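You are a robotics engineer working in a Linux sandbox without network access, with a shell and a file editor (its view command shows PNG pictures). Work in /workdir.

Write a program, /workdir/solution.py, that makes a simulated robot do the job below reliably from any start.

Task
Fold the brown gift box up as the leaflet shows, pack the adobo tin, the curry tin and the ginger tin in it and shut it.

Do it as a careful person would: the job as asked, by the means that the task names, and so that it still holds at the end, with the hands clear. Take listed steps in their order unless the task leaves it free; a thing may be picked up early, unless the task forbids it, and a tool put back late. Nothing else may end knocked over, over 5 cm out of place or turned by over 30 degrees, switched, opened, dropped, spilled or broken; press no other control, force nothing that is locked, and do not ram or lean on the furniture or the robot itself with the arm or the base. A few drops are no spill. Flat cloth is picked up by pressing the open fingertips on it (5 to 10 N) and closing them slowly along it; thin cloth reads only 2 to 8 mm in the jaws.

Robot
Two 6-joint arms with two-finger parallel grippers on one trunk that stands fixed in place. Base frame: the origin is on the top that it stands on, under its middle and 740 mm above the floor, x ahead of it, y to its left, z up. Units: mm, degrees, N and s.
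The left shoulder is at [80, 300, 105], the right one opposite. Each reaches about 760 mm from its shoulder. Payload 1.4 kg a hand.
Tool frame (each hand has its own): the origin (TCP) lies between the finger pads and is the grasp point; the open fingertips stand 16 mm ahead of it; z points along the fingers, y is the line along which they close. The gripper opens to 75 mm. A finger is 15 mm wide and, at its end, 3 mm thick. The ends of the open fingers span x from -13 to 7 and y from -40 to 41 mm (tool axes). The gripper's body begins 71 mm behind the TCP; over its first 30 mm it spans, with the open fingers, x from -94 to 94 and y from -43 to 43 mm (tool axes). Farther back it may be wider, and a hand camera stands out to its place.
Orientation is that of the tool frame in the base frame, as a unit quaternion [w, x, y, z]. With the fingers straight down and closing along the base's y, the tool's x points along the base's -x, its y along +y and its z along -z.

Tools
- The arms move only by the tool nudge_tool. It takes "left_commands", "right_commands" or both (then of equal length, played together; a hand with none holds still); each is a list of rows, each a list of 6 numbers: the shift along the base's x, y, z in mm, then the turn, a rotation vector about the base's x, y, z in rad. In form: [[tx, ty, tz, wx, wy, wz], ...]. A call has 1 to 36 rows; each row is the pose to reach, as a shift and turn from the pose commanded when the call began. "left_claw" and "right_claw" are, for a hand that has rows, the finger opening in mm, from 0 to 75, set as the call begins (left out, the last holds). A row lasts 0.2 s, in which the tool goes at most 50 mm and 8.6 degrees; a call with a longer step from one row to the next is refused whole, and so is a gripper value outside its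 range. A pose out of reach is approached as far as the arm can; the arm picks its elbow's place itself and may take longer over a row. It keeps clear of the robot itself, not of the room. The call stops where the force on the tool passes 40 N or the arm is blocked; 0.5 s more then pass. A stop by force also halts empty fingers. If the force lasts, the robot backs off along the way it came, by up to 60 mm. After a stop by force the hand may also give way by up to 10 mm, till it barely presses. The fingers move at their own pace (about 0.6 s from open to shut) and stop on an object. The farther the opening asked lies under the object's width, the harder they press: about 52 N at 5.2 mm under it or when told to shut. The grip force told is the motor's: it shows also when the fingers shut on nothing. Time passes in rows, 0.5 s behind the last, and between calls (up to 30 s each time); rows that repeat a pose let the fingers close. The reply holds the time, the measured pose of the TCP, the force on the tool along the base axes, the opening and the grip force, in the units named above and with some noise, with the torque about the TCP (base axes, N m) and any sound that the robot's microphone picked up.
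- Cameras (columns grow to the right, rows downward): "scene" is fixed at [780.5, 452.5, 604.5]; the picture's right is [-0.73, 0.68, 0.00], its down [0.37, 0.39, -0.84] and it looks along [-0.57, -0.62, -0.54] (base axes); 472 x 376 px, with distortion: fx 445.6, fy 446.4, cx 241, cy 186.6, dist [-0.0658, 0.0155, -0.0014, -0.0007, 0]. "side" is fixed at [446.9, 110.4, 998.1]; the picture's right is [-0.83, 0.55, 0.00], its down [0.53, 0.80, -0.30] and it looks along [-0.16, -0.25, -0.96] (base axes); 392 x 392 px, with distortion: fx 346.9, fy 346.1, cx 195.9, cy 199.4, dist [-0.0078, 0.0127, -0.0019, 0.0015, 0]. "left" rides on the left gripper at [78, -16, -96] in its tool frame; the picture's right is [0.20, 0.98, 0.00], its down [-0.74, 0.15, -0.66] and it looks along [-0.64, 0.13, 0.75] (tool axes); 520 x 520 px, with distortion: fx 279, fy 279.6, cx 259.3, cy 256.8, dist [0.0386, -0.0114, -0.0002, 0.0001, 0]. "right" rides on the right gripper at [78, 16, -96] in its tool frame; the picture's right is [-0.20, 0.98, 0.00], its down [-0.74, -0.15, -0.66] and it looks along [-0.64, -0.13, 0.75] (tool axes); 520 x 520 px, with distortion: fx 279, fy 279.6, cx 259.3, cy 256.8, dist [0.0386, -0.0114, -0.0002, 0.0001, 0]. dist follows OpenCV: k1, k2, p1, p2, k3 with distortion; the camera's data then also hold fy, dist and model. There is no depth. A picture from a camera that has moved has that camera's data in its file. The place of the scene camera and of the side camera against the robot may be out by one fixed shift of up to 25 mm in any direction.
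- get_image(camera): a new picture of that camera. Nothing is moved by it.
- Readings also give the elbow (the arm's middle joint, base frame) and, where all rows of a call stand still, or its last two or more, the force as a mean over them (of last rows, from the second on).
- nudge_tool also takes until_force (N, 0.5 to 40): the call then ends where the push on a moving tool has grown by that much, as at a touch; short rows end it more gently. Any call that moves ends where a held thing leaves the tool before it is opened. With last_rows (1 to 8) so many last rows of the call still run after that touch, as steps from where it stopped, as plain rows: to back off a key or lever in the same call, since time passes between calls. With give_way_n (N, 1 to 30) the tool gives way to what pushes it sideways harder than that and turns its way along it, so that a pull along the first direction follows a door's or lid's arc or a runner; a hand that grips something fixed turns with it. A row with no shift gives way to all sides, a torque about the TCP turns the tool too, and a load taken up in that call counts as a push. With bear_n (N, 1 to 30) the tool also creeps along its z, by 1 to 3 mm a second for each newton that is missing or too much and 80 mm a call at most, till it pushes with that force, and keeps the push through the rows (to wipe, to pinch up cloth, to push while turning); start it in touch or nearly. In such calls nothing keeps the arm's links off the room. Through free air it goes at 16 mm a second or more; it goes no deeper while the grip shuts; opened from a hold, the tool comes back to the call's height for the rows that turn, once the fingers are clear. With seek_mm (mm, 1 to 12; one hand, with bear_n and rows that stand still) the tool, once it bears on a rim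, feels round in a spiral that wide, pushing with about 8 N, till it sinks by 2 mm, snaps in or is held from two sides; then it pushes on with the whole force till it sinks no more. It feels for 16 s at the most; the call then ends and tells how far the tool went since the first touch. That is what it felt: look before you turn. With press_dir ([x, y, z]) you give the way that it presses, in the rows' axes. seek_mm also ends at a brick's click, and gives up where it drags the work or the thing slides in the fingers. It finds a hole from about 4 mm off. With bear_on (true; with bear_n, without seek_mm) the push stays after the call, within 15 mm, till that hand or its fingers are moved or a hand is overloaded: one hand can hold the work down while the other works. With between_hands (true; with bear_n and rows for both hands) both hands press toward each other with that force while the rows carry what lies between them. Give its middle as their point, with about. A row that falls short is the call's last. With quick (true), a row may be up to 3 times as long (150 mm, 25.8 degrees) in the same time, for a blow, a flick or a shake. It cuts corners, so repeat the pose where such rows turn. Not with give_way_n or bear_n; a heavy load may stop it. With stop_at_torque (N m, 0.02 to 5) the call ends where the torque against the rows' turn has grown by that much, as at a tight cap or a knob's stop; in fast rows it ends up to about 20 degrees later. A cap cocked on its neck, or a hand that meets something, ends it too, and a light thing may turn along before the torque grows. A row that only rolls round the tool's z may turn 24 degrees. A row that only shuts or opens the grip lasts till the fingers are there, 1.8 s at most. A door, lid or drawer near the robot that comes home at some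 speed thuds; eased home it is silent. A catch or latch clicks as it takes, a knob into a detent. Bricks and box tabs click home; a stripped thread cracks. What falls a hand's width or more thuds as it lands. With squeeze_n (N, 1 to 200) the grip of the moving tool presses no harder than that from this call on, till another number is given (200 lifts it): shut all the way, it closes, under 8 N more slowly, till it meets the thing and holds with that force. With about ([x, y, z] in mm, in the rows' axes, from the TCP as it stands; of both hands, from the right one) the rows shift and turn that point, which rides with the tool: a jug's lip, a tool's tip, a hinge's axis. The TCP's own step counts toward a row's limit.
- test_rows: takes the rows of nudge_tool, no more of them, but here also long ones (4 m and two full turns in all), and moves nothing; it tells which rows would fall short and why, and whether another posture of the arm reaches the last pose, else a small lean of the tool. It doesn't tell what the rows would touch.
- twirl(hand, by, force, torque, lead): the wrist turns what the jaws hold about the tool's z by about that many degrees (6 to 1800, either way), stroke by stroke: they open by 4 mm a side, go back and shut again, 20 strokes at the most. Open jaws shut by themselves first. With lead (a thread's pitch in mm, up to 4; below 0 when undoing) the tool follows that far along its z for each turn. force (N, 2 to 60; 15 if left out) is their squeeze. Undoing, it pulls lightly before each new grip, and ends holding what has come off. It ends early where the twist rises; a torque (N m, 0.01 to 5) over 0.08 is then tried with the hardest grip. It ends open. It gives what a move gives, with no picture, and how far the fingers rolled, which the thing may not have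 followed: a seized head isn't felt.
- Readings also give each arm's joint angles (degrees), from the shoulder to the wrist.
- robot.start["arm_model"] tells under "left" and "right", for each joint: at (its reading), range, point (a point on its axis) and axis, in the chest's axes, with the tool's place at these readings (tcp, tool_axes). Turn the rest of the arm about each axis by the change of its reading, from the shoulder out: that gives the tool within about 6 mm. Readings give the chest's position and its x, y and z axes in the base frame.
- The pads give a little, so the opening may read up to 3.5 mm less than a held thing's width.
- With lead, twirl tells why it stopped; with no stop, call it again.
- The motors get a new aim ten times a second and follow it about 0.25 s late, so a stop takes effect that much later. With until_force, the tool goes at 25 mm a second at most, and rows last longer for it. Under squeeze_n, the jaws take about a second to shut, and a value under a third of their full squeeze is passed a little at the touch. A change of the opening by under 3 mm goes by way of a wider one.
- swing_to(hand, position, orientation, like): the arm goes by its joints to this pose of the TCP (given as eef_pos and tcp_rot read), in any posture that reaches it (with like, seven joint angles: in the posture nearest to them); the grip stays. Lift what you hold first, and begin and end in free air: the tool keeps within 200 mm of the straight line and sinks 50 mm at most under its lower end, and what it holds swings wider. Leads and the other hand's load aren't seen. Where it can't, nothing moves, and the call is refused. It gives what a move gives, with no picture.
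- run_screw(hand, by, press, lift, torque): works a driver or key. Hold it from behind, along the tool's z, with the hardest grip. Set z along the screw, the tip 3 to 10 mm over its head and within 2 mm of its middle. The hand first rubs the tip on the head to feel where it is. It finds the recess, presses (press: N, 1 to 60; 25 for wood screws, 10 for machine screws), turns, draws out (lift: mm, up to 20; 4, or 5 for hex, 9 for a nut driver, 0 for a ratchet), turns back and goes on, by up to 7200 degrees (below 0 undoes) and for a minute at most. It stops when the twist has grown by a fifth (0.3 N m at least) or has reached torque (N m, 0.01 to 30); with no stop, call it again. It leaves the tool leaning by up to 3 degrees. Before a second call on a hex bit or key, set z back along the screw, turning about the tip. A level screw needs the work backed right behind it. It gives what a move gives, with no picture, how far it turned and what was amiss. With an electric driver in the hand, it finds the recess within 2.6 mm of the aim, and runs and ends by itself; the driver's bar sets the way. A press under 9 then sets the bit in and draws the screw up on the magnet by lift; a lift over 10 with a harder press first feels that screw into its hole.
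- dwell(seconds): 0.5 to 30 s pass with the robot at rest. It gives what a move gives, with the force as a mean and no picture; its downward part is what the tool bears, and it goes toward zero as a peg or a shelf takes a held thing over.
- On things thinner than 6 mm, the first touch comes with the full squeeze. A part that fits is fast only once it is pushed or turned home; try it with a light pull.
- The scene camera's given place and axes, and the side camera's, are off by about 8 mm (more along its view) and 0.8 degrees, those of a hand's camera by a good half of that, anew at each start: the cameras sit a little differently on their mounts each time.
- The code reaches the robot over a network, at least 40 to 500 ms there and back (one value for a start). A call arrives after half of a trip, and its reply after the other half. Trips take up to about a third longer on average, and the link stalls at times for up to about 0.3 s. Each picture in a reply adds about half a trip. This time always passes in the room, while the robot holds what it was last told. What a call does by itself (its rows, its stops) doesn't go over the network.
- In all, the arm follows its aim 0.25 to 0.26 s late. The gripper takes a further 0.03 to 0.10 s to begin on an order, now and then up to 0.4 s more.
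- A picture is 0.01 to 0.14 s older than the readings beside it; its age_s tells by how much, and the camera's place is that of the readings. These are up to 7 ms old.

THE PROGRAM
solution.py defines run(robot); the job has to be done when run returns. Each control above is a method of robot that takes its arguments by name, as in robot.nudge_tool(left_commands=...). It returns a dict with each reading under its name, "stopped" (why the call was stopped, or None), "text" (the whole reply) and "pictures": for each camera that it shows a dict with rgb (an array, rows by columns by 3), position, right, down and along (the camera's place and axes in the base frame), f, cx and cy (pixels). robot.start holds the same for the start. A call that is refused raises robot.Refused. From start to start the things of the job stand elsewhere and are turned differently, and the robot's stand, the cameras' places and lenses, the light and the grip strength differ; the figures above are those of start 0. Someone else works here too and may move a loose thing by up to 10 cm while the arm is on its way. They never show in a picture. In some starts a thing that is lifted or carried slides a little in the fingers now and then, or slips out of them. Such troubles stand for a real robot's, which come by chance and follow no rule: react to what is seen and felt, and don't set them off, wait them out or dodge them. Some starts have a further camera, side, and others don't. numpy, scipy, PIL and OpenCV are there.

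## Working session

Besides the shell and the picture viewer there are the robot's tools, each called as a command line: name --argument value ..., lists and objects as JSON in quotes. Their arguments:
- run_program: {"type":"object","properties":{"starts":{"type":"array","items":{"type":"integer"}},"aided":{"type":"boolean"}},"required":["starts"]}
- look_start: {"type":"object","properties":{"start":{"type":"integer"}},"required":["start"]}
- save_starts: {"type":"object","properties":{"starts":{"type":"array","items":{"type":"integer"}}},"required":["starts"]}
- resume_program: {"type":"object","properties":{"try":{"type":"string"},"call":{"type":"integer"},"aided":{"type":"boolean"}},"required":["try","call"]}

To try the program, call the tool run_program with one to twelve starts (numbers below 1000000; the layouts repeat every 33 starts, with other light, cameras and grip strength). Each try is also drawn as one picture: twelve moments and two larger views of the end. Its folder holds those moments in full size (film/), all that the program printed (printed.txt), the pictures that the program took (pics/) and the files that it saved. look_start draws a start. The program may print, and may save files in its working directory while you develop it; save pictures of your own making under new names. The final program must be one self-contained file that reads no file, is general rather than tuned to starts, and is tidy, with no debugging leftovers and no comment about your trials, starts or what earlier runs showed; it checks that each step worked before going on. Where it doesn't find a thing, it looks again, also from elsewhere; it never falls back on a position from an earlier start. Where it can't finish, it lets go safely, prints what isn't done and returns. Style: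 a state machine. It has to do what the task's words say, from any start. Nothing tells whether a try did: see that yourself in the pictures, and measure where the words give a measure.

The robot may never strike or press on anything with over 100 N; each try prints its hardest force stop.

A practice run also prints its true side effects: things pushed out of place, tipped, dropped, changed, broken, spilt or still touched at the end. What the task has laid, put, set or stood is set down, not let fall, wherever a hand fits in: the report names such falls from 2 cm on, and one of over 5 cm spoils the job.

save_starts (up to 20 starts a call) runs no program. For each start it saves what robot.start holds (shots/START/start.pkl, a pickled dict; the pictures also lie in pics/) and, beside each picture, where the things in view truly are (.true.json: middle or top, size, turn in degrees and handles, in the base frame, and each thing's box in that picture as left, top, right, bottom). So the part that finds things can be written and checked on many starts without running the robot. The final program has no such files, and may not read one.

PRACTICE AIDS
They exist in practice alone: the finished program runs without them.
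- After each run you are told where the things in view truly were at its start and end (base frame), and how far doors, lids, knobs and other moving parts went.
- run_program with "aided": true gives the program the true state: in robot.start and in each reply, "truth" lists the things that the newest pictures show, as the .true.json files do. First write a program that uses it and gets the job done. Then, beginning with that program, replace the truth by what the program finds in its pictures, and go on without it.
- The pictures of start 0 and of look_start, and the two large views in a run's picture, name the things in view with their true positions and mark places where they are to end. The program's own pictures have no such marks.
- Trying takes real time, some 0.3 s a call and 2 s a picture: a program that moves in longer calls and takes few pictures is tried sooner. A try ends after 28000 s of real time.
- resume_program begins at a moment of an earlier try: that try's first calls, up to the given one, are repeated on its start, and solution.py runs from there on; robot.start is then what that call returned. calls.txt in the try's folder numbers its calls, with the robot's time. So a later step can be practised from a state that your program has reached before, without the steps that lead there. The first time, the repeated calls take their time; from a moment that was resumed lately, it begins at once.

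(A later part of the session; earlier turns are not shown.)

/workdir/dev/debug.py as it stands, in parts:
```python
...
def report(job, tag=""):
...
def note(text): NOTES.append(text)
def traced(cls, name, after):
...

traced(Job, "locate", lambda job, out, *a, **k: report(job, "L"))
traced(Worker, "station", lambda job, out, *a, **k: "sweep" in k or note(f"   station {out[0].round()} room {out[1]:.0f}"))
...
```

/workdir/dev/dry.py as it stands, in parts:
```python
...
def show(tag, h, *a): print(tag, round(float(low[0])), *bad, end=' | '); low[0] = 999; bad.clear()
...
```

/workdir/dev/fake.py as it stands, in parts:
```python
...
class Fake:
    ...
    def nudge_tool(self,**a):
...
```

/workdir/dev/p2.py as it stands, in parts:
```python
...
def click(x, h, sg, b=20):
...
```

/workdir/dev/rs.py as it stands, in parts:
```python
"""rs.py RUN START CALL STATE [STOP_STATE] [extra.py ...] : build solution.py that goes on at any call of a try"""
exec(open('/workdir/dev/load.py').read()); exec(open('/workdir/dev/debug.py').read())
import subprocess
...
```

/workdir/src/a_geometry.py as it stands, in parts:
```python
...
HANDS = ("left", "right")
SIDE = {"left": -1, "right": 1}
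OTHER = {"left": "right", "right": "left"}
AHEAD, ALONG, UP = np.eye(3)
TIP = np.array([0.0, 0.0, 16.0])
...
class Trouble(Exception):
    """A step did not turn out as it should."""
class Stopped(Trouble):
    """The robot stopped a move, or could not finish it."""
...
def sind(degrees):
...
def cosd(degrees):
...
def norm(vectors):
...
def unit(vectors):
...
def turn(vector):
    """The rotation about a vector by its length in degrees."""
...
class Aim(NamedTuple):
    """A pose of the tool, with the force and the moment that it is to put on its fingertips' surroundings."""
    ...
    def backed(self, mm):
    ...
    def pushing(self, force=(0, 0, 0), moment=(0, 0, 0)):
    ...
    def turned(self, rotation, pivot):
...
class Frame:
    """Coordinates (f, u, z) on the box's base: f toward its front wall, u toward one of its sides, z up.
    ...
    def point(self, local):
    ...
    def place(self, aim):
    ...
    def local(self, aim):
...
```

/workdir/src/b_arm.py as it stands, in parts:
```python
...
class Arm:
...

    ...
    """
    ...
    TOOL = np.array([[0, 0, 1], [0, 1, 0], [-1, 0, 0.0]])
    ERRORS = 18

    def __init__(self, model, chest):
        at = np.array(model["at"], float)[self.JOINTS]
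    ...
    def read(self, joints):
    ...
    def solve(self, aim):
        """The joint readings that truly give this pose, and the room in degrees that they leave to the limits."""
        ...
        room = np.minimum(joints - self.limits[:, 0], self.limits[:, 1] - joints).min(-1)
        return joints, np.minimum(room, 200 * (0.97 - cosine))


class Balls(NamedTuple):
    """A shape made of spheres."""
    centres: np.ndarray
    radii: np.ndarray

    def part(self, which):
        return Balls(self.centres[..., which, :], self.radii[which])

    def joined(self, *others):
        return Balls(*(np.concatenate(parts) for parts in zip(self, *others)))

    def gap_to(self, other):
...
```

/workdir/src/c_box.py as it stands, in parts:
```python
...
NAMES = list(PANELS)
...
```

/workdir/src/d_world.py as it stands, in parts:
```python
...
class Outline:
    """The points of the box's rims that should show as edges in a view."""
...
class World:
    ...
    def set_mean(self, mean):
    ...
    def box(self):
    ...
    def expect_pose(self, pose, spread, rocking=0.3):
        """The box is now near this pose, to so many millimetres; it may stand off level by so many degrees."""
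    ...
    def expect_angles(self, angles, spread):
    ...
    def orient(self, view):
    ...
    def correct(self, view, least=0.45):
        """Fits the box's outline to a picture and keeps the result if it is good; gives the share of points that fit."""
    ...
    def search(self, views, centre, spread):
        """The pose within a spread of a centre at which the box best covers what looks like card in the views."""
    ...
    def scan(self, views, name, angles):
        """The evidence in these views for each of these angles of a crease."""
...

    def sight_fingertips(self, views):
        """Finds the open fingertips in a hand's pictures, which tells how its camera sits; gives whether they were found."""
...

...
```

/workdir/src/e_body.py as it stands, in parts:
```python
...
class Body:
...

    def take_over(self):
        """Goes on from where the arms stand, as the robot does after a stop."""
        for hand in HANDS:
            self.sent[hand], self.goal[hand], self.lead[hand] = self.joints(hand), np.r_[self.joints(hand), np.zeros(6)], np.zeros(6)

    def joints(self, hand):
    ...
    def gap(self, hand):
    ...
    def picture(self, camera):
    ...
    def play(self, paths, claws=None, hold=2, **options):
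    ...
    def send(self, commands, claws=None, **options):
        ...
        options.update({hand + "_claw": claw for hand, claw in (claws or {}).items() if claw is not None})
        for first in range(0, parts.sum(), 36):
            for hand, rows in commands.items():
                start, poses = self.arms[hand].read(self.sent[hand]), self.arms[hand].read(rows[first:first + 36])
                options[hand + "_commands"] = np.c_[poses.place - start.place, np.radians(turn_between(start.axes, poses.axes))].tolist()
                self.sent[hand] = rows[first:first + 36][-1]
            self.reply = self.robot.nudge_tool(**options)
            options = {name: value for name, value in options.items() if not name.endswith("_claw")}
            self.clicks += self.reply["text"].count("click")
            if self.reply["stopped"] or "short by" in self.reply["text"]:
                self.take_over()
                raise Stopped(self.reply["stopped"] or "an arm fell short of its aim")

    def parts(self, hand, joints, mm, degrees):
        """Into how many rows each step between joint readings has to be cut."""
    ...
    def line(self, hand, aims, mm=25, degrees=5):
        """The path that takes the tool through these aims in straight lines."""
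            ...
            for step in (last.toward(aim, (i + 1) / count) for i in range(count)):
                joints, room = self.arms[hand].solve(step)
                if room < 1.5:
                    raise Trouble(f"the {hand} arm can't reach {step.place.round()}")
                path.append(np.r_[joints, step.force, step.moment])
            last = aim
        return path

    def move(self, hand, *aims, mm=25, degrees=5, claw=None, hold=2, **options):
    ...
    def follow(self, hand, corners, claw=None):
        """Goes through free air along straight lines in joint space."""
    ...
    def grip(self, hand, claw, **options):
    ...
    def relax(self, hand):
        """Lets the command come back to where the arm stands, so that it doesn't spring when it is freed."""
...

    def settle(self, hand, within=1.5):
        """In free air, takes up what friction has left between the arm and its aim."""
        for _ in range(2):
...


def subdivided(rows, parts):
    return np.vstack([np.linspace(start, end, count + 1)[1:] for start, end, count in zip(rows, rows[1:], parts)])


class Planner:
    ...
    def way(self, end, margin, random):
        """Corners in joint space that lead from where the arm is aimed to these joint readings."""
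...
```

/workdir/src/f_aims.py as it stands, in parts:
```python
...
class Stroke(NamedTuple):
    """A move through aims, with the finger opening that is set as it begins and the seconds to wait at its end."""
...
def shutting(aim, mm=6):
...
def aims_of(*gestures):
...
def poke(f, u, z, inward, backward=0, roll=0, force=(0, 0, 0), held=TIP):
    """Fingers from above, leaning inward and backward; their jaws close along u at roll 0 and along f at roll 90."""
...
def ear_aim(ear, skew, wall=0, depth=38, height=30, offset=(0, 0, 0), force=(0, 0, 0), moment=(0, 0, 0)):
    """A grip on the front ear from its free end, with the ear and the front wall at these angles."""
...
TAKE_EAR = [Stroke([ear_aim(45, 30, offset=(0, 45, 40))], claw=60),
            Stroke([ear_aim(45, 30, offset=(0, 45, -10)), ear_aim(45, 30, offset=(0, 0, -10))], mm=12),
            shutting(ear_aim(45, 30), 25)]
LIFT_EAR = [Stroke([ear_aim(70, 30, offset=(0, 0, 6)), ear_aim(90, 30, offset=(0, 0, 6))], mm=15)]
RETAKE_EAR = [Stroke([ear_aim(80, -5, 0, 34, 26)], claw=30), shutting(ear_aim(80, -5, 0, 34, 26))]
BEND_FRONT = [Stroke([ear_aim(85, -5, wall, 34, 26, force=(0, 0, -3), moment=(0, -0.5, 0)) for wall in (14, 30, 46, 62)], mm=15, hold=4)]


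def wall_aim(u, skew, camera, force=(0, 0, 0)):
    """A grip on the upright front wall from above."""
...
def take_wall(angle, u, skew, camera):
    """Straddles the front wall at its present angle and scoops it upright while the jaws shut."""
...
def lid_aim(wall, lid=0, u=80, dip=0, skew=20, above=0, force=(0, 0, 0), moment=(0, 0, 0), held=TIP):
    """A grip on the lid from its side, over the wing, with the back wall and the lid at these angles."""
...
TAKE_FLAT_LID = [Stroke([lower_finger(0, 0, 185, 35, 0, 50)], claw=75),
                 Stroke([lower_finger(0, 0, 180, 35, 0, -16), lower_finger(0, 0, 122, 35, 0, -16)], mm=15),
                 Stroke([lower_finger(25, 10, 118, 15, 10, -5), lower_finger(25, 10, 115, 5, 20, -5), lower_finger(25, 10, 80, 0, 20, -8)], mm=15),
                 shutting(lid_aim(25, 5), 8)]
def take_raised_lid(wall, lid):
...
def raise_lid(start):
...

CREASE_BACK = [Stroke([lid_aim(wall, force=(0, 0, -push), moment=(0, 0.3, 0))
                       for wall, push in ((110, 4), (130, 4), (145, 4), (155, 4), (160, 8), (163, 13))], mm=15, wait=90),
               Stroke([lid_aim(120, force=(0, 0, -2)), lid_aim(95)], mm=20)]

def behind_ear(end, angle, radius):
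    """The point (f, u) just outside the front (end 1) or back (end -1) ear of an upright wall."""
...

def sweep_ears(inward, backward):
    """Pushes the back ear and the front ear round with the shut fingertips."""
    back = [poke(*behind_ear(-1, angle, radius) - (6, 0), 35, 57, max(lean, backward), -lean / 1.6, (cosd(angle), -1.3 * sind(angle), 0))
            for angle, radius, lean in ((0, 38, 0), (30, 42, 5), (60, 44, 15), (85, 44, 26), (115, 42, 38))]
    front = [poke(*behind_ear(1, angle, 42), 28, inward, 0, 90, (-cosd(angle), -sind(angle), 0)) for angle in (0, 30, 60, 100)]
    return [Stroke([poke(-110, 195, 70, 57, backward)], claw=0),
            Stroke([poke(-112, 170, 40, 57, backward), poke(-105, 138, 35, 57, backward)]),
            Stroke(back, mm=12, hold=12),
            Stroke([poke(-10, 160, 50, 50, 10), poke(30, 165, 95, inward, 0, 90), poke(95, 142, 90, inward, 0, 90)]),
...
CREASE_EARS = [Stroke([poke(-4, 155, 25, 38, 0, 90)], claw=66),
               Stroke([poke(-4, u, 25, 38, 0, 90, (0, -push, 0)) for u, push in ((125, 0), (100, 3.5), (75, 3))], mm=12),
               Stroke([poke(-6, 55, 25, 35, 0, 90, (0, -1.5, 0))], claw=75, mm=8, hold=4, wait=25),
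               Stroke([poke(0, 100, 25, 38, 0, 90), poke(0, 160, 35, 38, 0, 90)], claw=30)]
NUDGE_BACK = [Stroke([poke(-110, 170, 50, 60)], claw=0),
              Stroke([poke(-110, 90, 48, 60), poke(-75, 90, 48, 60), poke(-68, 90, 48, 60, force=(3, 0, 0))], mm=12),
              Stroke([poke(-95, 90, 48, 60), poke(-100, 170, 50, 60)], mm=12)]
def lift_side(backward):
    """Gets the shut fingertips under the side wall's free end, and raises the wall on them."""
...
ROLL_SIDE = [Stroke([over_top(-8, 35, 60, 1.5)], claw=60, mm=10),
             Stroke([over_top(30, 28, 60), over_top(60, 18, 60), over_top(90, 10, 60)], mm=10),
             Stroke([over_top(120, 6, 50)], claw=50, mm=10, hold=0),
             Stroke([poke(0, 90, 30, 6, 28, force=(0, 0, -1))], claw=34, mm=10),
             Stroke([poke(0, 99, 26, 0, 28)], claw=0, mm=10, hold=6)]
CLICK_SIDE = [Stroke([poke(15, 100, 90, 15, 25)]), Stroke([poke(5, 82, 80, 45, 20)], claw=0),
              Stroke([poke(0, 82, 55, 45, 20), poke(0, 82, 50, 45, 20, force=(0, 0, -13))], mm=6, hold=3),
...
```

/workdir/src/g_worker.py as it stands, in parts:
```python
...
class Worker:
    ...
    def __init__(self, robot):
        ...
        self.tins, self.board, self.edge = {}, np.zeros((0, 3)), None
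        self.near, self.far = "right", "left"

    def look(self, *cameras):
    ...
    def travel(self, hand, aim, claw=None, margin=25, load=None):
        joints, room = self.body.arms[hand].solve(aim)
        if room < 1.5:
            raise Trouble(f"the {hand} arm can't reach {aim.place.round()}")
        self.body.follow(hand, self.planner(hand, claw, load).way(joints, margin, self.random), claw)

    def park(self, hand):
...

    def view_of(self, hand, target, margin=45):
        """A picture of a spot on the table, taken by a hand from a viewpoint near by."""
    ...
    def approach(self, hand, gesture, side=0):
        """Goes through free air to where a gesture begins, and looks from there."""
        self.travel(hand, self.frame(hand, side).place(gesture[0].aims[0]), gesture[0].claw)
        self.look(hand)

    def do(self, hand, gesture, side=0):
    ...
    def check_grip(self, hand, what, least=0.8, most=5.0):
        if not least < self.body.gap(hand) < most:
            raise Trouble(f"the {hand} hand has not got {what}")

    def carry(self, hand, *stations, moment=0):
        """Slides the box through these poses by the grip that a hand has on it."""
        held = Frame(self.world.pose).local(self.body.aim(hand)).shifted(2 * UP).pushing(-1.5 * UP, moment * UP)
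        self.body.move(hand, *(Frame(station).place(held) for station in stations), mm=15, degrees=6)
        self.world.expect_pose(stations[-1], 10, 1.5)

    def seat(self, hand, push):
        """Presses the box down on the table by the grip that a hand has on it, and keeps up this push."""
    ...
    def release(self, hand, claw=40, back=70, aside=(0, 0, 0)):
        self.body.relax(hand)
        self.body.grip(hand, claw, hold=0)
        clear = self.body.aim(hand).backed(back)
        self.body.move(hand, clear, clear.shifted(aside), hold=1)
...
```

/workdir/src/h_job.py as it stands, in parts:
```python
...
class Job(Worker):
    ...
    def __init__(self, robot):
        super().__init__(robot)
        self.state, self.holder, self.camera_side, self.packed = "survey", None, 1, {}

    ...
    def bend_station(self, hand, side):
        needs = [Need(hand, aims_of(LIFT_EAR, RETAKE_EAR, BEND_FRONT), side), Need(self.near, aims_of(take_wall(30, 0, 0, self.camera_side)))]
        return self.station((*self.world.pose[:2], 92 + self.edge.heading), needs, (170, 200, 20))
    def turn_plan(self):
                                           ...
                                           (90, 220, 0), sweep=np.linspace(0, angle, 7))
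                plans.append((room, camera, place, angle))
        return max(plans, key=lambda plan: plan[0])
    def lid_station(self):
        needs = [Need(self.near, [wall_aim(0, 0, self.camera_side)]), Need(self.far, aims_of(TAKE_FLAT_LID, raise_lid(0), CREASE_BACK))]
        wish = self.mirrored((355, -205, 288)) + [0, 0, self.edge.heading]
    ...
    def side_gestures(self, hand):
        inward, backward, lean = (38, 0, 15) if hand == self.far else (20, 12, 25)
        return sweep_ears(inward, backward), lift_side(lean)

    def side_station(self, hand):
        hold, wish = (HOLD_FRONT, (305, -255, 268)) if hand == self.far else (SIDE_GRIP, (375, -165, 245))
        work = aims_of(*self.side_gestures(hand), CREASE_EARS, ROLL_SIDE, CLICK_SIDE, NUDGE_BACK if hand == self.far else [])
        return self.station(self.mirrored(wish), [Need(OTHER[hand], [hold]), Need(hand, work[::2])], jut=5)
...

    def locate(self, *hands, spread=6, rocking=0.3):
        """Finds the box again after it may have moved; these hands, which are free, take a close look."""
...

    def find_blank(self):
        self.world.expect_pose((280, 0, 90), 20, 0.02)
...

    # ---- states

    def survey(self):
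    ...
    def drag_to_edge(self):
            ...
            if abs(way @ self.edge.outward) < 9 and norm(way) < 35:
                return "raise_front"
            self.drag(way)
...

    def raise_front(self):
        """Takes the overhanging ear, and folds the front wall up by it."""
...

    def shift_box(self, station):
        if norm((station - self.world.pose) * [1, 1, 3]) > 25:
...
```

```bash
cd /workdir; cat tmp/dry.py dev/fake.py; cat > tmp/t1.py <<'E'
exec(open('tmp/sc.py').read().split("if __name__")[0])
w,views,T=scene(84,6,108)
for sk in (-28,-20,-10):
  for pose in (w.pose,(355,-205,288),(305,-255,268)):
    F=Frame(pose,1)
    print(sk,np.round(pose),[ (w.arms['right'].solve(F.place(a))[0].round().tolist(),round(float(w.arms['right'].solve(F.place(a))[1]))) for a in aims_of(take_wall(42,60,sk,-1))])
E
python3 tmp/t1.py
```

```text
__name__='x'; exec(open('tmp/st.py').read())
Worker.check_grip=lambda *a,**k:None
Job.locate=lambda self,*h,**k:[self.inspect(x,self.world.at['pose']) for x in h]
Worker.look=lambda *a:1
_ft=find_tin; find_tin=lambda views,name,centre,*a,**k: centre
for s in map(int,sys.argv[1:]):
    j=setup(s); j.camera_side=SIDE[j.near]; j.state='drag_to_edge'; t=time.time()
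    try:
        for h in HANDS: j.park(h)
        while j.state: j.step()
        print(s,'ok',j.body.robot.calls,round(time.time()-t))
    except Trouble as e:
        import traceback; print(s,j.state,e,[f.name+':'+str(f.lineno) for f in traceback.extract_tb(e.__traceback__)[2:6]])
"""A kinematic stand-in for the robot: follows the rows exactly and returns the start's pictures."""
class Fake:
    class Refused(Exception): pass
    def __init__(self, S):
        self.start=S; self.arms={h:Arm(S['arm_model'][h],np.array(S['chest position'])) for h in HANDS}
        self.now={k:v for k,v in S.items() if k!='pictures'}; self.q={h:np.array(S[h+'_joint angles'])[Arm.JOINTS] for h in HANDS}; self.q0=dict(self.q); self.time=0; self.calls=0
    def nudge_tool(self,**a):
        n=0
        for h in HANDS:
            rows=a.get(h+'_commands')
            if rows:
                p=self.arms[h].read(self.q[h]); r=np.array(rows[-1]); n=len(rows)
                self.q[h]=self.arms[h].solve(Aim(p.place+r[:3],turn(np.degrees(r[3:]))@p.axes))[0]
                j=np.zeros(7); j[Arm.JOINTS]=self.q[h]; self.now[h+'_joint angles']=j.tolist()
                if h+'_claw' in a: self.now[h+'_finger_gap']=a[h+'_claw']
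        self.time+=.2*n+.8; self.calls+=1
        return dict(self.now,text='',stopped=None)
    def dwell(self,seconds): self.time+=seconds; return dict(self.now,text='',stopped=None)
    def get_image(self,camera):
        p=dict(self.start['pictures'][camera]); p['rgb']=p['rgb']*0
        if camera in HANDS:
            a,b=self.arms[camera].read(self.q0[camera]),self.arms[camera].read(self.q[camera]); T=b.axes@a.axes.T
            p['position']=b.place+T@(p['position']-a.place)
            for k in ('right','down','along'): p[k]=T@p[k]
        return {'pictures':{camera:p},'text':'','stopped':None}
-28 [ 360. -228.  297.] [([-27.0, 25.0, 88.0, 87.0, 72.0, 32.0], 1), ([-24.0, 26.0, 105.0, 69.0, 71.0, 35.0], 19), ([-21.0, 27.0, 99.0, 73.0, 70.0, 38.0], 15)]
-28 [ 355 -205  288] [([-26.0, 15.0, 103.0, 80.0, 69.0, 42.0], 8), ([-22.0, 17.0, 118.0, 61.0, 67.0, 46.0], 27), ([-19.0, 18.0, 111.0, 66.0, 67.0, 48.0], 22)]
-28 [ 305 -255  268] [([-48.0, -3.0, 123.0, 79.0, 70.0, 40.0], 9), ([-43.0, -0.0, 138.0, 59.0, 68.0, 45.0], 29), ([-39.0, 0.0, 132.0, 63.0, 67.0, 49.0], 25)]
-20 [ 360. -228.  297.] [([-24.0, 18.0, 94.0, 82.0, 76.0, 37.0], 6), ([-21.0, 19.0, 110.0, 63.0, 75.0, 39.0], 25), ([-18.0, 21.0, 103.0, 68.0, 75.0, 42.0], 20)]
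-20 [ 355 -205  288] [([-22.0, 8.0, 106.0, 77.0, 73.0, 47.0], 11), ([-19.0, 11.0, 121.0, 58.0, 73.0, 51.0], 30), ([-16.0, 12.0, 114.0, 63.0, 72.0, 53.0], 25)]
-20 [ 305 -255  268] [([-42.0, -11.0, 124.0, 78.0, 74.0, 47.0], 10), ([-38.0, -8.0, 140.0, 57.0, 73.0, 52.0], 31), ([-34.0, -6.0, 133.0, 61.0, 72.0, 55.0], 27)]
-10 [ 360. -228.  297.] [([-19.0, 9.0, 100.0, 76.0, 82.0, 43.0], 12), ([-18.0, 12.0, 116.0, 57.0, 82.0, 44.0], 31), ([-15.0, 13.0, 109.0, 62.0, 81.0, 47.0], 26)]
-10 [ 355 -205  288] [([-15.0, 0.0, 109.0, 73.0, 80.0, 55.0], 15), ([-14.0, 4.0, 125.0, 54.0, 80.0, 57.0], 34), ([-11.0, 6.0, 117.0, 59.0, 80.0, 59.0], 29)]
-10 [ 305 -255  268] [([-33.0, -19.0, 125.0, 76.0, 80.0, 58.0], 12), ([-30.0, -16.0, 142.0, 56.0, 80.0, 61.0], 32), ([-27.0, -13.0, 135.0, 60.0, 80.0, 64.0], 28)]
```

```bash
cd /workdir; python3 - <<'E'
def edit(p,*pairs):
    s=open(p).read()
    for a,b in pairs:
        assert s.count(a)==1,(p,a[:60],s.count(a)); s=s.replace(a,b)
    open(p,'w').write(s)
open('/workdir/dev/ed.py','w').write('''def edit(p,*pairs):
    p='/workdir/src/'+p if '/' not in p else p
    s=open(p).read()
    for a,b in pairs:
        assert s.count(a)==1,(p,a[:70],s.count(a)); s=s.replace(a,b)
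    open(p,'w').write(s)
def between(p,start,end,new):
    p='/workdir/src/'+p if '/' not in p else p
    s=open(p).read(); assert s.count(start)==1,(start,s.count(start)); i=s.index(start); j=s.index(end,i+1) if end else len(s)
    open(p,'w').write(s[:i]+new+s[j:])
''')
exec(open('/workdir/dev/ed.py').read())
edit('b_arm.py',('''    ERRORS = 18
''','''    ERRORS = 18
    LEANS = np.array([unit(np.subtract(way, 1)) * angle for angle in (2, 4, 7, 10, 14) for way in np.ndindex(3, 3, 3)])
'''),('''        return joints, np.minimum(room, 200 * (0.97 - cosine))
''','''        return joints, np.minimum(room, 200 * (0.97 - cosine))

    def reach(self, aim):
        """The joint readings for an aim; the tool leans about its fingertips by as little as the joints' limits need."""
        joints, room = self.solve(aim)
        if room > 2.5:
            return joints
        axes = turn(self.LEANS) @ aim.axes
        joints, room = self.solve(Aim(aim.tip - axes @ TIP, axes))
        best = (10 * np.minimum(room, 2.5) - norm(self.LEANS)).argmax()
        if room[best] < 1.5:
            raise Trouble(f"the place {aim.place.round()} is out of reach")
        return joints[best]
'''))
edit('e_body.py',('''                joints, room = self.arms[hand].solve(step)
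                if room < 1.5:
                    raise Trouble(f"the {hand} arm can't reach {step.place.round()}")
                path.append(np.r_[joints, step.force, step.moment])
''','''                path.append(np.r_[self.arms[hand].reach(step), step.force, step.moment])
'''),('''        for first in range(0, parts.sum(), 36):
''','''        for first in range(0, parts.sum(), 36):
            before = dict(self.sent)
'''),('''            self.reply = self.robot.nudge_tool(**options)
''','''            try:
                self.reply = self.robot.nudge_tool(**options)
            except self.robot.Refused as refusal:
                self.take_over(before)
                raise Stopped(str(refusal)) from refusal
'''),('''    def take_over(self):
        """Goes on from where the arms stand, as the robot does after a stop."""
        for hand in HANDS:
            self.sent[hand], self.goal[hand], self.lead[hand] = self.joints(hand), np.r_[self.joints(hand), np.zeros(6)], np.zeros(6)
''','''    def take_over(self, commands=None):
        """Goes on from these joint commands, or from where the arms stand, as the robot does after a stop."""
        for hand in HANDS:
            joints = commands[hand] if commands else self.joints(hand)
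            self.sent[hand], self.goal[hand], self.lead[hand] = joints, np.r_[joints, np.zeros(6)], np.zeros(6)
'''))
between('e_body.py','''
    def settle(self''','''

def subdivided''','')
edit('d_world.py',('''    def sight_fingertips(self''','''    def read_creases(self, views, expected):
        """Sets creases to the angles that the views show, else to the expected ones; gives those that they don't show."""
        unseen = []
        for name in sorted(expected, key=NAMES.index):
            angles = np.arange(-55 if "ear" in name or "wing" in name else -5, 116, 2.5)
            evidence = self.scan(views, name, angles)
            scores = evidence - np.minimum(((angles - expected[name]) / 10) ** 2, 4)
            best = scores.argmax()
            if evidence[best] > 3 and scores[best] > scores[abs(angles - angles[best]) > 12].max() + 2:
                self.expect_angles({name: angles[best]}, 2.5)
            else:
                self.expect_angles({name: expected[name]}, 8)
                unseen.append(name)
        return unseen

    def track(self, views, spread, rocking):
        """Finds the box in these views: near its last pose, or farther off if that fits them clearly better."""
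        mean, covariance, last, outcomes = self.mean, self.covariance, self.pose, []
        for pose, width, handicap in ((last, spread, 0), (self.search(views, last, (130, 130, 35)), 12, 8)):
            if outcomes and norm((pose - self.pose) * [1, 1, 2]) < 14:
                break
            self.set_mean(mean.copy())
            self.covariance = covariance.copy()
            self.expect_pose(pose, width, rocking)
            for view in views:
                self.correct(view)
            evidence = sum(Outline(self.orient(view), self.box()).evidence(view) for view in views)
            outcomes.append((evidence - handicap, self.mean, self.covariance))
        _, mean, self.covariance = max(outcomes, key=lambda outcome: outcome[0])
        self.set_mean(mean)

    def sight_fingertips(self'''))
edit('g_worker.py',('''        joints, room = self.body.arms[hand].solve(aim)
        if room < 1.5:
            raise Trouble(f"the {hand} arm can't reach {aim.place.round()}")
        self.body.follow(hand, self.planner(hand, claw, load).way(joints, margin, self.random), claw)
''','''        self.body.follow(hand, self.planner(hand, claw, load).way(self.body.arms[hand].reach(aim), margin, self.random), claw)
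'''),('''        self.near, self.far = "right", "left"
''','''        self.near, self.far, self.holders = "right", "left", set()
'''),('''    def view_of(self''','''    def locate(self, *hands, spread=6, rocking=0.3, creases=None):
        """Finds the box again and measures these creases, given with their expected angles; these hands take a close look."""
        creases = creases or {}
        self.world.expect_angles(creases, 8)
        views = [self.body.picture(camera) for camera in self.fixed]
        self.world.track(views, spread, rocking)
        for hand in hands:
            self.inspect(hand, np.r_[self.world.at["pose"], self.world.at["creases"]])
            views.append(self.views[hand])
        unseen = self.world.read_creases(views, creases)
        for hand in (hands * 2)[:2]:
            if unseen:
                self.inspect(hand, self.world.creases(*unseen))
                views.append(self.views[hand])
                unseen = self.world.read_creases(views, {name: creases[name] for name in unseen})
        if creases:
            self.world.correct(views[-1])

    def view_of(self'''),('''        """Goes through free air to where a gesture begins, and looks from there."""
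        self.travel(hand, self.frame(hand, side).place(gesture[0].aims[0]), gesture[0].claw)
        self.look(hand)
''','''        """Goes through free air to where a gesture begins, and makes sure from there that the box is still in its place."""
        for _ in range(3):
            before = self.world.pose
            self.travel(hand, self.frame(hand, side).place(gesture[0].aims[0]), gesture[0].claw)
            if not self.holders:
                self.locate(spread=1.5, rocking=0.1)
            self.look(hand)
            if norm((self.world.pose - before) * [1, 1, 2]) < 15:
                return
        raise Trouble("the box does not stay in its place")
'''),('''            raise Trouble(f"the {hand} hand has not got {what}")
''','''            raise Trouble(f"the {hand} hand has not got {what}")

    def take(self, hand, gesture, what, least=0.8, most=5.0, side=0):
        self.do(hand, gesture, side)
        self.check_grip(hand, what, least, most)
        self.holders.add(hand)
'''),('''        self.world.expect_pose(stations[-1], 10, 1.5)
''','''        self.world.expect_pose(stations[-1], 10, 1.5)
        self.check_grip(hand, "the box any more", 0.8, 14)
'''),('''        self.body.relax(hand)
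        self.body.grip(hand, claw, hold=0)
''','''        self.holders.discard(hand)
        self.body.relax(hand)
        self.body.grip(hand, claw, hold=0, squeeze_n=200)
'''))
between('f_aims.py','RETAKE_EAR =','BEND_FRONT','')
edit('f_aims.py',('''def wall_aim(''','''def take_raised_ear(angle):
    aim = ear_aim(angle, -5, 0, 34, 26)
    return [Stroke([aim.backed(50)], claw=40), Stroke([aim], mm=15), shutting(ear_aim(80, -5, 0, 34, 26))]


def wall_aim('''))
between('f_aims.py','CREASE_BACK =','def behind_ear','''PIN_DOWN = [Stroke([poke(30, 215, 55, 25)], claw=0), Stroke([poke(30, 205, 12, 25), poke(30, 205, 3, 25, force=(0, 0, -12))], mm=12)]


def crease_back(grip, start):
    """Swings a grip on the lid round the back wall's crease, which stands at this angle, as far over as it goes."""
    def at(wall, push=0, moment=0.0):
        return grip.turned(turn(ALONG * (wall - start)), np.array([-64, 0, 2])).pushing(-push * UP, moment * ALONG)
    over = [at(wall, push, 0.3) for wall, push in ((110, 4), (130, 4), (145, 4), (155, 4), (160, 8), (163, 13))]
    return [Stroke(over, mm=15, wait=90), Stroke([at(120, 2), at(95)], mm=20)]


''')
edit('f_aims.py',('''def sweep_ears(inward, backward):
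    """Pushes the back ear and the front ear round with the shut fingertips."""
    back = [poke(*behind_ear(-1, angle, radius) - (6, 0), 35, 57, max(lean, backward), -lean / 1.6, (cosd(angle), -1.3 * sind(angle), 0))
            for angle, radius, lean in ((0, 38, 0), (30, 42, 5), (60, 44, 15), (85, 44, 26), (115, 42, 38))]
''','''def sweep_ears(inward, backward, start=0):
    """Pushes the back ear, which may be bent back to this angle, and the front ear round with the shut fingertips."""
    back = [poke(*behind_ear(-1, angle, radius) - (6, 0), 35, 57, max(lean, backward), -lean / 1.6, (cosd(angle), -1.3 * sind(angle), 0))
            for angle, radius, lean in ((0, 38, 0), (30, 42, 5), (60, 44, 15), (85, 44, 26), (115, 42, 38))]
    behind = min(-105, behind_ear(-1, start, 62)[0] - 16)
'''),('''    return [Stroke([poke(-110, 195, 70, 57, backward)], claw=0),
            Stroke([poke(-112, 170, 40, 57, backward), poke(-105, 138, 35, 57, backward)]),
''','''    return [Stroke([poke(behind - 5, 195, 70, 57, backward)], claw=0),
            Stroke([poke(behind - 7, 170, 40, 57, backward), poke(behind, 136, 35, 57, backward)]),
'''),('''             Stroke([poke(0, 90, 30, 6, 28, force=(0, 0, -1))], claw=34, mm=10),
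             Stroke([poke(0, 99, 26, 0, 28)], claw=0, mm=10, hold=6)]
CLICK_SIDE =''','''             Stroke([poke(0, 90, 30, 6, 28, force=(0, 0, -1))], claw=34, mm=10)]
PINCH_SIDE = [Stroke([poke(0, 100, 36, 0, 28)], claw=24, mm=10), Stroke([poke(0, 100, 36, 0, 28)], claw=0, hold=6)]
SINK_SIDE = [Stroke([poke(0, 100, 26, 0, 28, force=(0, 0, -13))], mm=4, hold=3)]
PRESS_SIDE ='''))
s=open('/workdir/src/h_job.py').read()
between('h_job.py','    def locate(self','    def find_blank','')
edit('h_job.py',('''self.state, self.holder, self.camera_side, self.packed = "survey", None, 1, {}''','''self.state, self.camera_side, self.built, self.packed = "survey", 1, [], {}'''),
('aims_of(LIFT_EAR, RETAKE_EAR, BEND_FRONT)','aims_of(LIFT_EAR, take_raised_ear(50), BEND_FRONT)'),
('''        needs = [Need(self.near, [wall_aim(0, 0, self.camera_side)]), Need(self.far, aims_of(TAKE_FLAT_LID, raise_lid(0), CREASE_BACK))]''',
'''        needs = [Need(self.near, [wall_aim(0, 0, self.camera_side), *aims_of(PIN_DOWN)]),
                 Need(self.far, aims_of(TAKE_FLAT_LID, raise_lid(0), crease_back(lid_aim(95), 95)))]'''),
('''        return sweep_ears(inward, backward), lift_side(lean)''','''        return sweep_ears(inward, backward, self.world.angle(hand + " back ear")), lift_side(lean)'''),
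('CREASE_EARS, ROLL_SIDE, CLICK_SIDE,','CREASE_EARS, ROLL_SIDE, PRESS_SIDE,'),
('''                return "raise_front"''','''                return "lift_ear"'''),
('''                plans.append((room, camera, place, angle))''','''                plans.append((room - abs(angle) / 40, camera, place, angle))'''))
between('h_job.py','    def raise_front(self','    def shift_box(self','''    def lift_ear(self):
        """Takes the overhanging ear, folds it up and pulls the blank back onto the table by it."""
        hand, side = self.ear_hand()
        ear = NAME_OF[side] + " front ear"
        self.park(OTHER[hand])
        self.take(hand, TAKE_EAR, "the ear", side=side)
        self.perform(hand, LIFT_EAR, side)
        self.world.expect_angles({ear: 88}, 5)
        self.carry(hand, self.bend_station(hand, side)[0])
        self.release(hand, 50, 50)
        self.locate(hand, spread=12, creases={ear: 50})
        self.confirm(ear, 25)
        return "bend_front"

    def bend_front(self):
        """Folds the front wall up by its raised ear."""
        side = max(NAME_OF, key=lambda side: self.world.angle(NAME_OF[side] + " front ear"))
        hand, ear = NAME_OF[-side], NAME_OF[side] + " front ear"
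        self.take(hand, take_raised_ear(self.world.angle(ear)), "the ear", side=side)
        self.perform(hand, BEND_FRONT, side)
        self.release(hand, 30, 45, 30 * UP)
        self.locate(hand, spread=12, creases={"front": 31, ear: 49})
        self.confirm("front", 18)
        return "turn_round"

    def hold_front(self, u, skew, camera):
        self.take(self.near, take_wall(self.world.angle("front"), u, skew, camera), "the front wall")
        self.world.expect_angles({"front": 88}, 3)

    def turn_round(self):
        """Turns the blank by its front wall, so that the lid lies away from the robot with a wing over the table's edge."""
        _, self.camera_side, place, angle = self.turn_plan()
        self.park(self.far)
        self.hold_front(0, 0, self.camera_side)
        self.carry(self.near, place)
        self.carry(self.near, *(place + [0, 0, part] for part in np.linspace(0, angle, 11)[1:]), moment=0.1 * np.sign(angle))
        self.carry(self.near, self.lid_station()[0])
        self.seat(self.near, 8)
        self.locate(self.far, spread=12, rocking=1)
        return "raise_back"

    def raise_back(self):
        """Folds the back wall up by the lid."""
        self.take(self.far, TAKE_FLAT_LID, "the lid")
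        self.perform(self.far, raise_lid(25))
        self.release(self.near, 60, 85)
        self.world.expect_angles({"lid": 0}, 5)
        self.locate(self.near, spread=10, rocking=1, creases={"back": 93, "front": 50})
        self.confirm("back", 70)
        return "crease_back"

    def crease_back(self):
        """Bends the back wall far over while the other hand pins the blank down, so that the wall stays upright."""
        self.do(self.near, PIN_DOWN)
        self.holders.add(self.near)
        if self.far not in self.holders:
            self.take(self.far, take_raised_lid(self.world.angle("back"), self.world.angle("lid")), "the lid")
        self.perform(self.far, crease_back(self.frame(self.far).local(self.body.pose(self.far)), self.world.angle("back")))
        self.release(self.far, 60, 100)
        self.release(self.near, 0, 50)
        self.world.expect_angles({"lid": 0, "left wing": 0, "right wing": 0}, 4)
        self.locate(*HANDS, spread=6, creases={"back": 85, "front": 48, "left back ear": -20, "right back ear": -20})
        self.confirm("back", 78)
        return "fold_ears"

    def side_hand(self):
        """The hand whose side of the box is the next to build."""
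        return self.near if self.built else self.far

    def hold_side(self):
        self.take(self.far, TAKE_SIDE, "the side wall", 5, 14)

    def present_side(self, hand):
        """The other hand takes the box, if it hasn't got it, and holds it down where this one can build its side."""
        if OTHER[hand] in self.holders:
            return
        self.park(hand)
        if self.built:
            self.hold_side()
        else:
            self.hold_front(60, -28, -1)
        self.carry(OTHER[hand], self.side_station(hand)[0])
        self.seat(OTHER[hand], 12)
        self.locate(hand, spread=10, rocking=0.6, creases=self.present(hand + " back ear"))

    def fold_ears(self):
        """Folds both ears of a side far in, so that they stay square to their walls."""
        hand = self.side_hand()
        ears = (hand + " front ear", hand + " back ear")
        self.present_side(hand)
        self.do(hand, self.side_gestures(hand)[0])
        self.perform(hand, CREASE_EARS)
        self.locate(hand, spread=3, creases={"back": 82, **dict.fromkeys(ears, 95)})
        for ear in ears:
            self.confirm(ear, 82)
        return "roll_side"

    def raise_side(self, hand):
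        """The holding hand tips the box, which lifts the side wall's free end so that the other gets under it."""
        holder, lift = OTHER[hand], self.side_gestures(hand)[1]
        self.approach(hand, lift)
        frame, held = self.frame(hand), self.body.aim(holder)
        self.body.move(holder, held.turned(turn(9 * SIDE[hand] * frame.axes[:, 0]), frame.point((0, -103, 0))).pushing())
        self.perform(hand, lift[1:2])
        self.body.play({hand: self.body.line(hand, [frame.place(lift[2].aims[0])], 10), holder: self.body.line(holder, [held.pushing(), held], 10)})
        self.perform(hand, lift[3:])

    def sink_tabs(self, hand):
        """Pinches the doubled wall, which brings its tabs over their slots, and slides down it until they click."""
        clicks = self.body.clicks
        for squeeze in (8, 6, 11, 8):
            self.body.grip(hand, 24, hold=0, squeeze_n=200)
            self.perform(hand, PINCH_SIDE)
            if 5 < self.body.gap(hand) < 11:
                self.body.grip(hand, 0, hold=3, squeeze_n=squeeze)
                self.perform(hand, SINK_SIDE)
            self.body.relax(hand)
            if self.body.clicks > clicks:
                break
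        self.check_grip(hand, "the doubled side wall", 5, 11)
        self.body.grip(hand, 30, squeeze_n=200)
        self.perform(hand, PRESS_SIDE)
        if self.body.clicks == clicks:
            raise Trouble("the side wall's tabs have not clicked")

    def roll_side(self):
        """Raises the outer wall, rolls the inner wall over the ears and presses its tabs home."""
        hand = self.side_hand()
        self.present_side(hand)
        if not self.built:
            self.do(hand, NUDGE_BACK)
        self.raise_side(hand)
        self.perform(hand, ROLL_SIDE)
        self.sink_tabs(hand)
        self.world.expect_angles({f"{hand} {panel}": 90 for panel in ("front ear", "back ear", "top", "inner")}, 1.5)
        self.world.expect_angles({hand + " outer": 90, "front": 86, "back": 86}, 3)
        self.release(OTHER[hand])
        self.locate(hand, creases={hand + " outer": 90})
        self.confirm(hand + " outer", 82)
        self.built.append(hand)
        return "pack" if len(self.built) == 2 else "fold_ears"

''')
edit('h_job.py',('''    # ---- states
''','''    def present(self, *names):
        return {name: self.world.angle(name) for name in names}

    def confirm(self, name, least):
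        if self.world.angle(name) < least:
            raise Trouble(f"the crease '{name}' stands at only {self.world.angle(name):.0f} degrees")

    # ---- states
'''))
edit('a_geometry.py',('''OTHER = {''','''NAME_OF = {-1: "left", 1: "right"}
OTHER = {'''))
edit('/workdir/dev/debug.py',('traced(Job, "locate", lambda job, out, *a, **k: report(job, "L"))','traced(Worker, "locate", lambda job, out, *a, **k: (a or k.get("spread", 6) > 3) and report(job, "L"))\ntraced(World, "read_creases", lambda w, out, *a: out and note("   unseen " + " ".join(map(short, out))))'))
E
dev/b.sh; sed -i 's/Job.locate=lambda self,\*h,\*\*k:.*/Job.locate=lambda self,*h,**k:[self.world.expect_angles(k.get("creases") or {},3)]+[self.inspect(x,self.world.at["pose"]) for x in h]\n_st=Job.sink_tabs\ndef _s(self,hand):\n    try: _st(self,hand)\n    except Trouble as e:\n        if "click" not in str(e): raise\nJob.sink_tabs=_s/' tmp/dry.py; (OMP_NUM_THREADS=1 python3 tmp/dry.py 0 6 21 22 & OMP_NUM_THREADS=1 python3 tmp/dry.py 1 5 30 27; wait)
```

```text
1 ok 283 20
5 ok 283 19
30 fold_ears there is no free way for the right arm ['fold_ears:254', 'present_side:241', 'park:56', 'travel:45']
27 ok 283 19
0 ok 286 18
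6 ok 283 20
21 ok 283 18
22 ok 283 18
```

run_program --starts '[6,5]' --aided true

```text
start 6: the program ran to its end; ended at 249 s after 125 calls; force stops 0; side effects: gift box lid is still touched; gift box left dust is still touched; gift box right inner is still touched; gift box left front ear is still touched; picture: runs/087_start6/film.png
truly, at the start (base frame, mm): brown gift box middle [292.0, -232.0, 2.0], turned 83.0 degrees; adobo tin middle [190.0, 228.0, 17.0], turned -133.0 degrees; brown gift box inside top [288.0, -231.0, 3.0], turned 83.0 degrees; curry tin middle [263.0, 179.0, 17.0], turned -124.0 degrees; ginger tin middle [336.0, 130.0, 17.0], turned -115.0 degrees; brown gift box front wall middle [387.0, -244.0, 2.0], turned to 0.0 degrees (shut 90.0, open 0.0); brown gift box left front ear middle [370.0, -372.0, 2.0], turned to -0.0 degrees (shut 90.0, open 0.0); brown gift box left outer wall middle [274.0, -367.0, 2.0], turned to 0.0 degrees (shut 90.0, open 0.0); brown gift box left wall top middle [270.0, -402.0, 2.0], turned to 0.0 degrees (shut 90.0, open 0.0); white tin board middle [263.0, 179.0, 4.0], turned -124.0 degrees; brown gift box right front ear middle [403.0, -116.0, 2.0], turned to -0.0 degrees (shut 90.0, open 0.0); brown gift box left inner wall middle [265.0, -437.0, 2.0], turned to 0.0 degrees (shut 90.0, open 0.0); brown gift box back wall middle [196.0, -219.0, 2.0], turned to -0.0 degrees (shut 90.0, open 0.0); brown gift box right outer wall middle [309.0, -97.0, 2.0], turned to 0.0 degrees (shut 90.0, open 0.0); brown gift box left back ear middle [181.0, -347.0, 2.0], turned to 0.0 degrees (shut 90.0, open 0.0); brown gift box right wall top middle [314.0, -61.0, 2.0], turned to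 0.0 degrees (shut 90.0, open 0.0)
truly, at the end (base frame, mm): brown gift box middle [301.0, -243.0, 14.0], turned -83.0 degrees; adobo tin middle [190.0, 228.0, 17.0], turned -133.0 degrees; curry tin middle [263.0, 179.0, 17.0], turned -124.0 degrees; ginger tin middle [336.0, 130.0, 17.0], turned -115.0 degrees; brown gift box left lid wing middle [247.0, -130.0, 80.0], turned to 6.1 degrees (shut 90.0, open 0.0); brown gift box right inner wall middle [328.0, -448.0, 10.0], turned to 4.2 degrees (shut 90.0, open 0.0); brown gift box right wall top middle [323.0, -413.0, 10.0], turned to 1.7 degrees (shut 90.0, open 0.0); brown gift box right outer wall middle [318.0, -377.0, 14.0], turned to -8.5 degrees (shut 90.0, open 0.0); brown gift box left outer wall middle [285.0, -108.0, 10.0], turned to 2.2 degrees (shut 90.0, open 0.0); brown gift box right front ear middle [236.0, -379.0, 35.0], turned to 0.1 degrees (shut 90.0, open 0.0); brown gift box left back ear middle [330.0, -108.0, 43.0], turned to -2.5 degrees (shut 90.0, open 0.0); brown gift box left wall top middle [281.0, -72.0, 10.0], turned to 0.6 degrees (shut 90.0, open 0.0); brown gift box lid middle [262.0, -245.0, 86.0], turned to 38.7 degrees (shut 90.0, open 0.0); brown gift box right back ear middle [360.0, -364.0, 52.0], turned to -1.3 degrees (shut 90.0, open 0.0); brown gift box right lid wing middle [275.0, -360.0, 90.0], turned to 0.6 degrees (shut 90.0, open 0.0); brown gift box front wall middle [220.0, -252.0, 32.0], turned to 63.1 degrees (shut 90.0, open 0.0)
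truly, parts that move: brown gift box front wall turns from 90 (shut) to 0 (open) degrees: 0 at the start, -4.4 to 94.4 on the way, 63.1 at the end; brown gift box left front ear turns from 90 (shut) to 0 (open) degrees: -0 at the start, -0 to 88.5 on the way, 49.5 at the end; brown gift box left outer wall turns from 90 (shut) to 0 (open) degrees: 0 at the start, -2 to 2.2 on the way, 2.2 at the end; brown gift box left wall top turns from 90 (shut) to 0 (open) degrees: 0 at the start, -0.1 to 0.7 on the way, 0.6 at the end; brown gift box right front ear turns from 90 (shut) to 0 (open) degrees: -0 at the start, -0 to 0.1 on the way, 0.1 at the end; brown gift box left inner wall turns from 90 (shut) to 0 (open) degrees: 0 at the start, 0 to 0.5 on the way, 0.5 at the end; brown gift box back wall turns from 90 (shut) to 0 (open) degrees: -0 at the start, -0.9 to 88.1 on the way, 87.5 at the end; brown gift box right outer wall turns from 90 (shut) to 0 (open) degrees: 0 at the start, -8.5 to 0.9 on the way, -8.5 at the end
['118:crease_back'] clicks 0

start 5: the program ran to its end; ended at 256 s after 136 calls; force stops 0; side effects: gift box right dust is still touched; gift box left inner is still touched; gift box right front ear is still touched; picture: runs/087_start5/film.png
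truly, at the start (base frame, mm): brown gift box middle [264.0, 146.0, 2.0], turned 64.0 degrees; adobo tin middle [369.0, 609.0, 17.0], turned 64.0 degrees; brown gift box inside top [261.0, 148.0, 3.0], turned 64.0 degrees; curry tin middle [285.0, 635.0, 17.0], turned 73.0 degrees; ginger tin middle [201.0, 661.0, 17.0], turned 82.0 degrees; brown gift box right inner wall middle [356.0, 332.0, 2.0], turned to 0.0 degrees (shut 90.0, open 0.0); brown gift box right wall top middle [340.0, 300.0, 2.0], turned to 0.0 degrees (shut 90.0, open 0.0); brown gift box right front ear middle [407.0, 220.0, 2.0], turned to -0.0 degrees (shut 90.0, open 0.0); brown gift box right outer wall middle [324.0, 268.0, 2.0], turned to 0.0 degrees (shut 90.0, open 0.0); brown gift box right back ear middle [236.0, 304.0, 2.0], turned to 0.0 degrees (shut 90.0, open 0.0); brown gift box front wall middle [351.0, 104.0, 2.0], turned to 0.0 degrees (shut 90.0, open 0.0); brown gift box back wall middle [178.0, 189.0, 2.0], turned to -0.0 degrees (shut 90.0, open 0.0); brown gift box right lid wing middle [143.0, 336.0, 2.0], turned to 0.0 degrees (shut 90.0, open 0.0); brown gift box left front ear middle [293.0, -11.0, 2.0], turned to -0.0 degrees (shut 90.0, open 0.0); brown gift box lid middle [93.0, 231.0, 2.0], turned to 0.0 degrees (shut 90.0, open 0.0); brown gift box left outer wall middle [204.0, 24.0, 2.0], turned to 0.0 degrees (shut 90.0, open 0.0)
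truly, at the end (base frame, mm): brown gift box middle [317.0, 228.0, 14.0], turned -103.0 degrees; adobo tin middle [369.0, 609.0, 17.0], turned 64.0 degrees; brown gift box inside top [320.0, 227.0, 16.0], turned -103.0 degrees; curry tin middle [285.0, 635.0, 17.0], turned 73.0 degrees; ginger tin middle [201.0, 661.0, 17.0], turned 82.0 degrees; brown gift box right lid wing middle [253.0, 121.0, 80.0], turned to 5.7 degrees (shut 90.0, open 0.0); brown gift box left inner wall middle [364.0, 430.0, 10.0], turned to 3.8 degrees (shut 90.0, open 0.0); brown gift box right front ear middle [229.0, 126.0, 39.0], turned to 49.4 degrees (shut 90.0, open 0.0); brown gift box left wall top middle [356.0, 395.0, 11.0], turned to 0.8 degrees (shut 90.0, open 0.0); brown gift box left outer wall middle [347.0, 361.0, 14.0], turned to -6.8 degrees (shut 90.0, open 0.0); brown gift box right outer wall middle [287.0, 96.0, 11.0], turned to 2.0 degrees (shut 90.0, open 0.0); brown gift box right back ear middle [333.0, 92.0, 45.0], turned to -1.9 degrees (shut 90.0, open 0.0); brown gift box left front ear middle [267.0, 371.0, 34.0], turned to 0.9 degrees (shut 90.0, open 0.0); brown gift box right wall top middle [279.0, 61.0, 11.0], turned to 0.5 degrees (shut 90.0, open 0.0); brown gift box lid middle [280.0, 234.0, 86.0], turned to 44.3 degrees (shut 90.0, open 0.0); brown gift box left back ear middle [389.0, 343.0, 53.0], turned to -1.2 degrees (shut 90.0, open 0.0)
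truly, parts that move: brown gift box right inner wall turns from 90 (shut) to 0 (open) degrees: 0 at the start, 0 to 0.1 on the way, 0.1 at the end; brown gift box right wall top turns from 90 (shut) to 0 (open) degrees: 0 at the start, 0 to 0.5 on the way, 0.5 at the end; brown gift box right front ear turns from 90 (shut) to 0 (open) degrees: -0 at the start, -0.3 to 89.7 on the way, 49.4 at the end; brown gift box right outer wall turns from 90 (shut) to 0 (open) degrees: 0 at the start, -1.5 to 2 on the way, 2 at the end; brown gift box right back ear turns from 90 (shut) to 0 (open) degrees: 0 at the start, -1.9 to 1.2 on the way, -1.9 at the end; brown gift box front wall turns from 90 (shut) to 0 (open) degrees: 0 at the start, -2.2 to 93.8 on the way, 54.1 at the end; brown gift box back wall turns from 90 (shut) to 0 (open) degrees: -0 at the start, -0.2 to 89.1 on the way, 87.2 at the end; brown gift box right lid wing turns from 90 (shut) to 0 (open) degrees: 0 at the start, 0 to 5.8 on the way, 5.7 at the end
['129:crease_back'] clicks 0
```

```bash
cd /workdir; for s in 6 5; do cat runs/087_start$s/notes.txt; done
```

```text
== 0 survey
== 32 drag_to_edge
   station [ 428. -232.   83.] room 21
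44 L 436,-224,85 e-6,-0,-0
   station [ 424. -224.   85.] room 25
56 L 418,-224,84 e-5,-1,0
   station [ 425. -223.   84.] room 25
== 56 lift_ear
   station [ 346. -197.   77.] room 20
72 L 359,-190,79 e-5,-1,-0 lfe=48/48
== 72 bend_front
87 L 348,-180,78 e-6,-2,-0 fr=30/30
== 87 turn_round
   station [ 307. -233.  -83.] room 18
103 L 302,-235,276 e-6,-2,0 t1 fr=90/91
== 103 raise_back
118 L 300,-242,277 e-5,-1,-0 fr=54/54 ba=87/88 li=7/8
== 118 crease_back
   !! 123 the arm would meet the robot's body; short by 24.0 mm and 6.0 degrees)
TROUBLE 123 an arm fell short of its aim crease_back:1741 perform:1430 move:986 play:943
125 end 300,-242,277 e-1,1,-0 t8 li=7/39 lw=0/6 ro=-0/-8
== 0 survey
== 32 drag_to_edge
   station [354. 150.  65.] room 25
44 L 346,144,66 e-9,4,1
   station [356. 144.  66.] room 25
56 L 375,139,66 e-10,4,1
   station [356. 139.  66.] room 25
68 L 355,139,66 e-10,4,1
   station [356. 139.  66.] room 25
== 68 lift_ear
   station [338. 144.  96.] room 25
84 L 346,129,94 e-10,4,1 rfe=48/48
== 84 bend_front
99 L 340,116,94 e-9,4,0 fr=31/31
== 99 turn_round
   station [314. 220. 260.] room 21
115 L 312,221,260 e-11,3,1 fr=89/91
== 115 raise_back
129 L 310,229,259 e-11,2,1 fr=54/54 ba=86/87 li=8/7
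== 129 crease_back
   !! 134 the arm would meet the robot's body; short by 29.0 mm and 6.0 degrees)
TROUBLE 134 an arm fell short of its aim crease_back:1741 perform:1430 move:986 play:943
136 end 310,230,259 e-7,2,2 t9 li=8/44 lo=0/-7 rw=0/6
```

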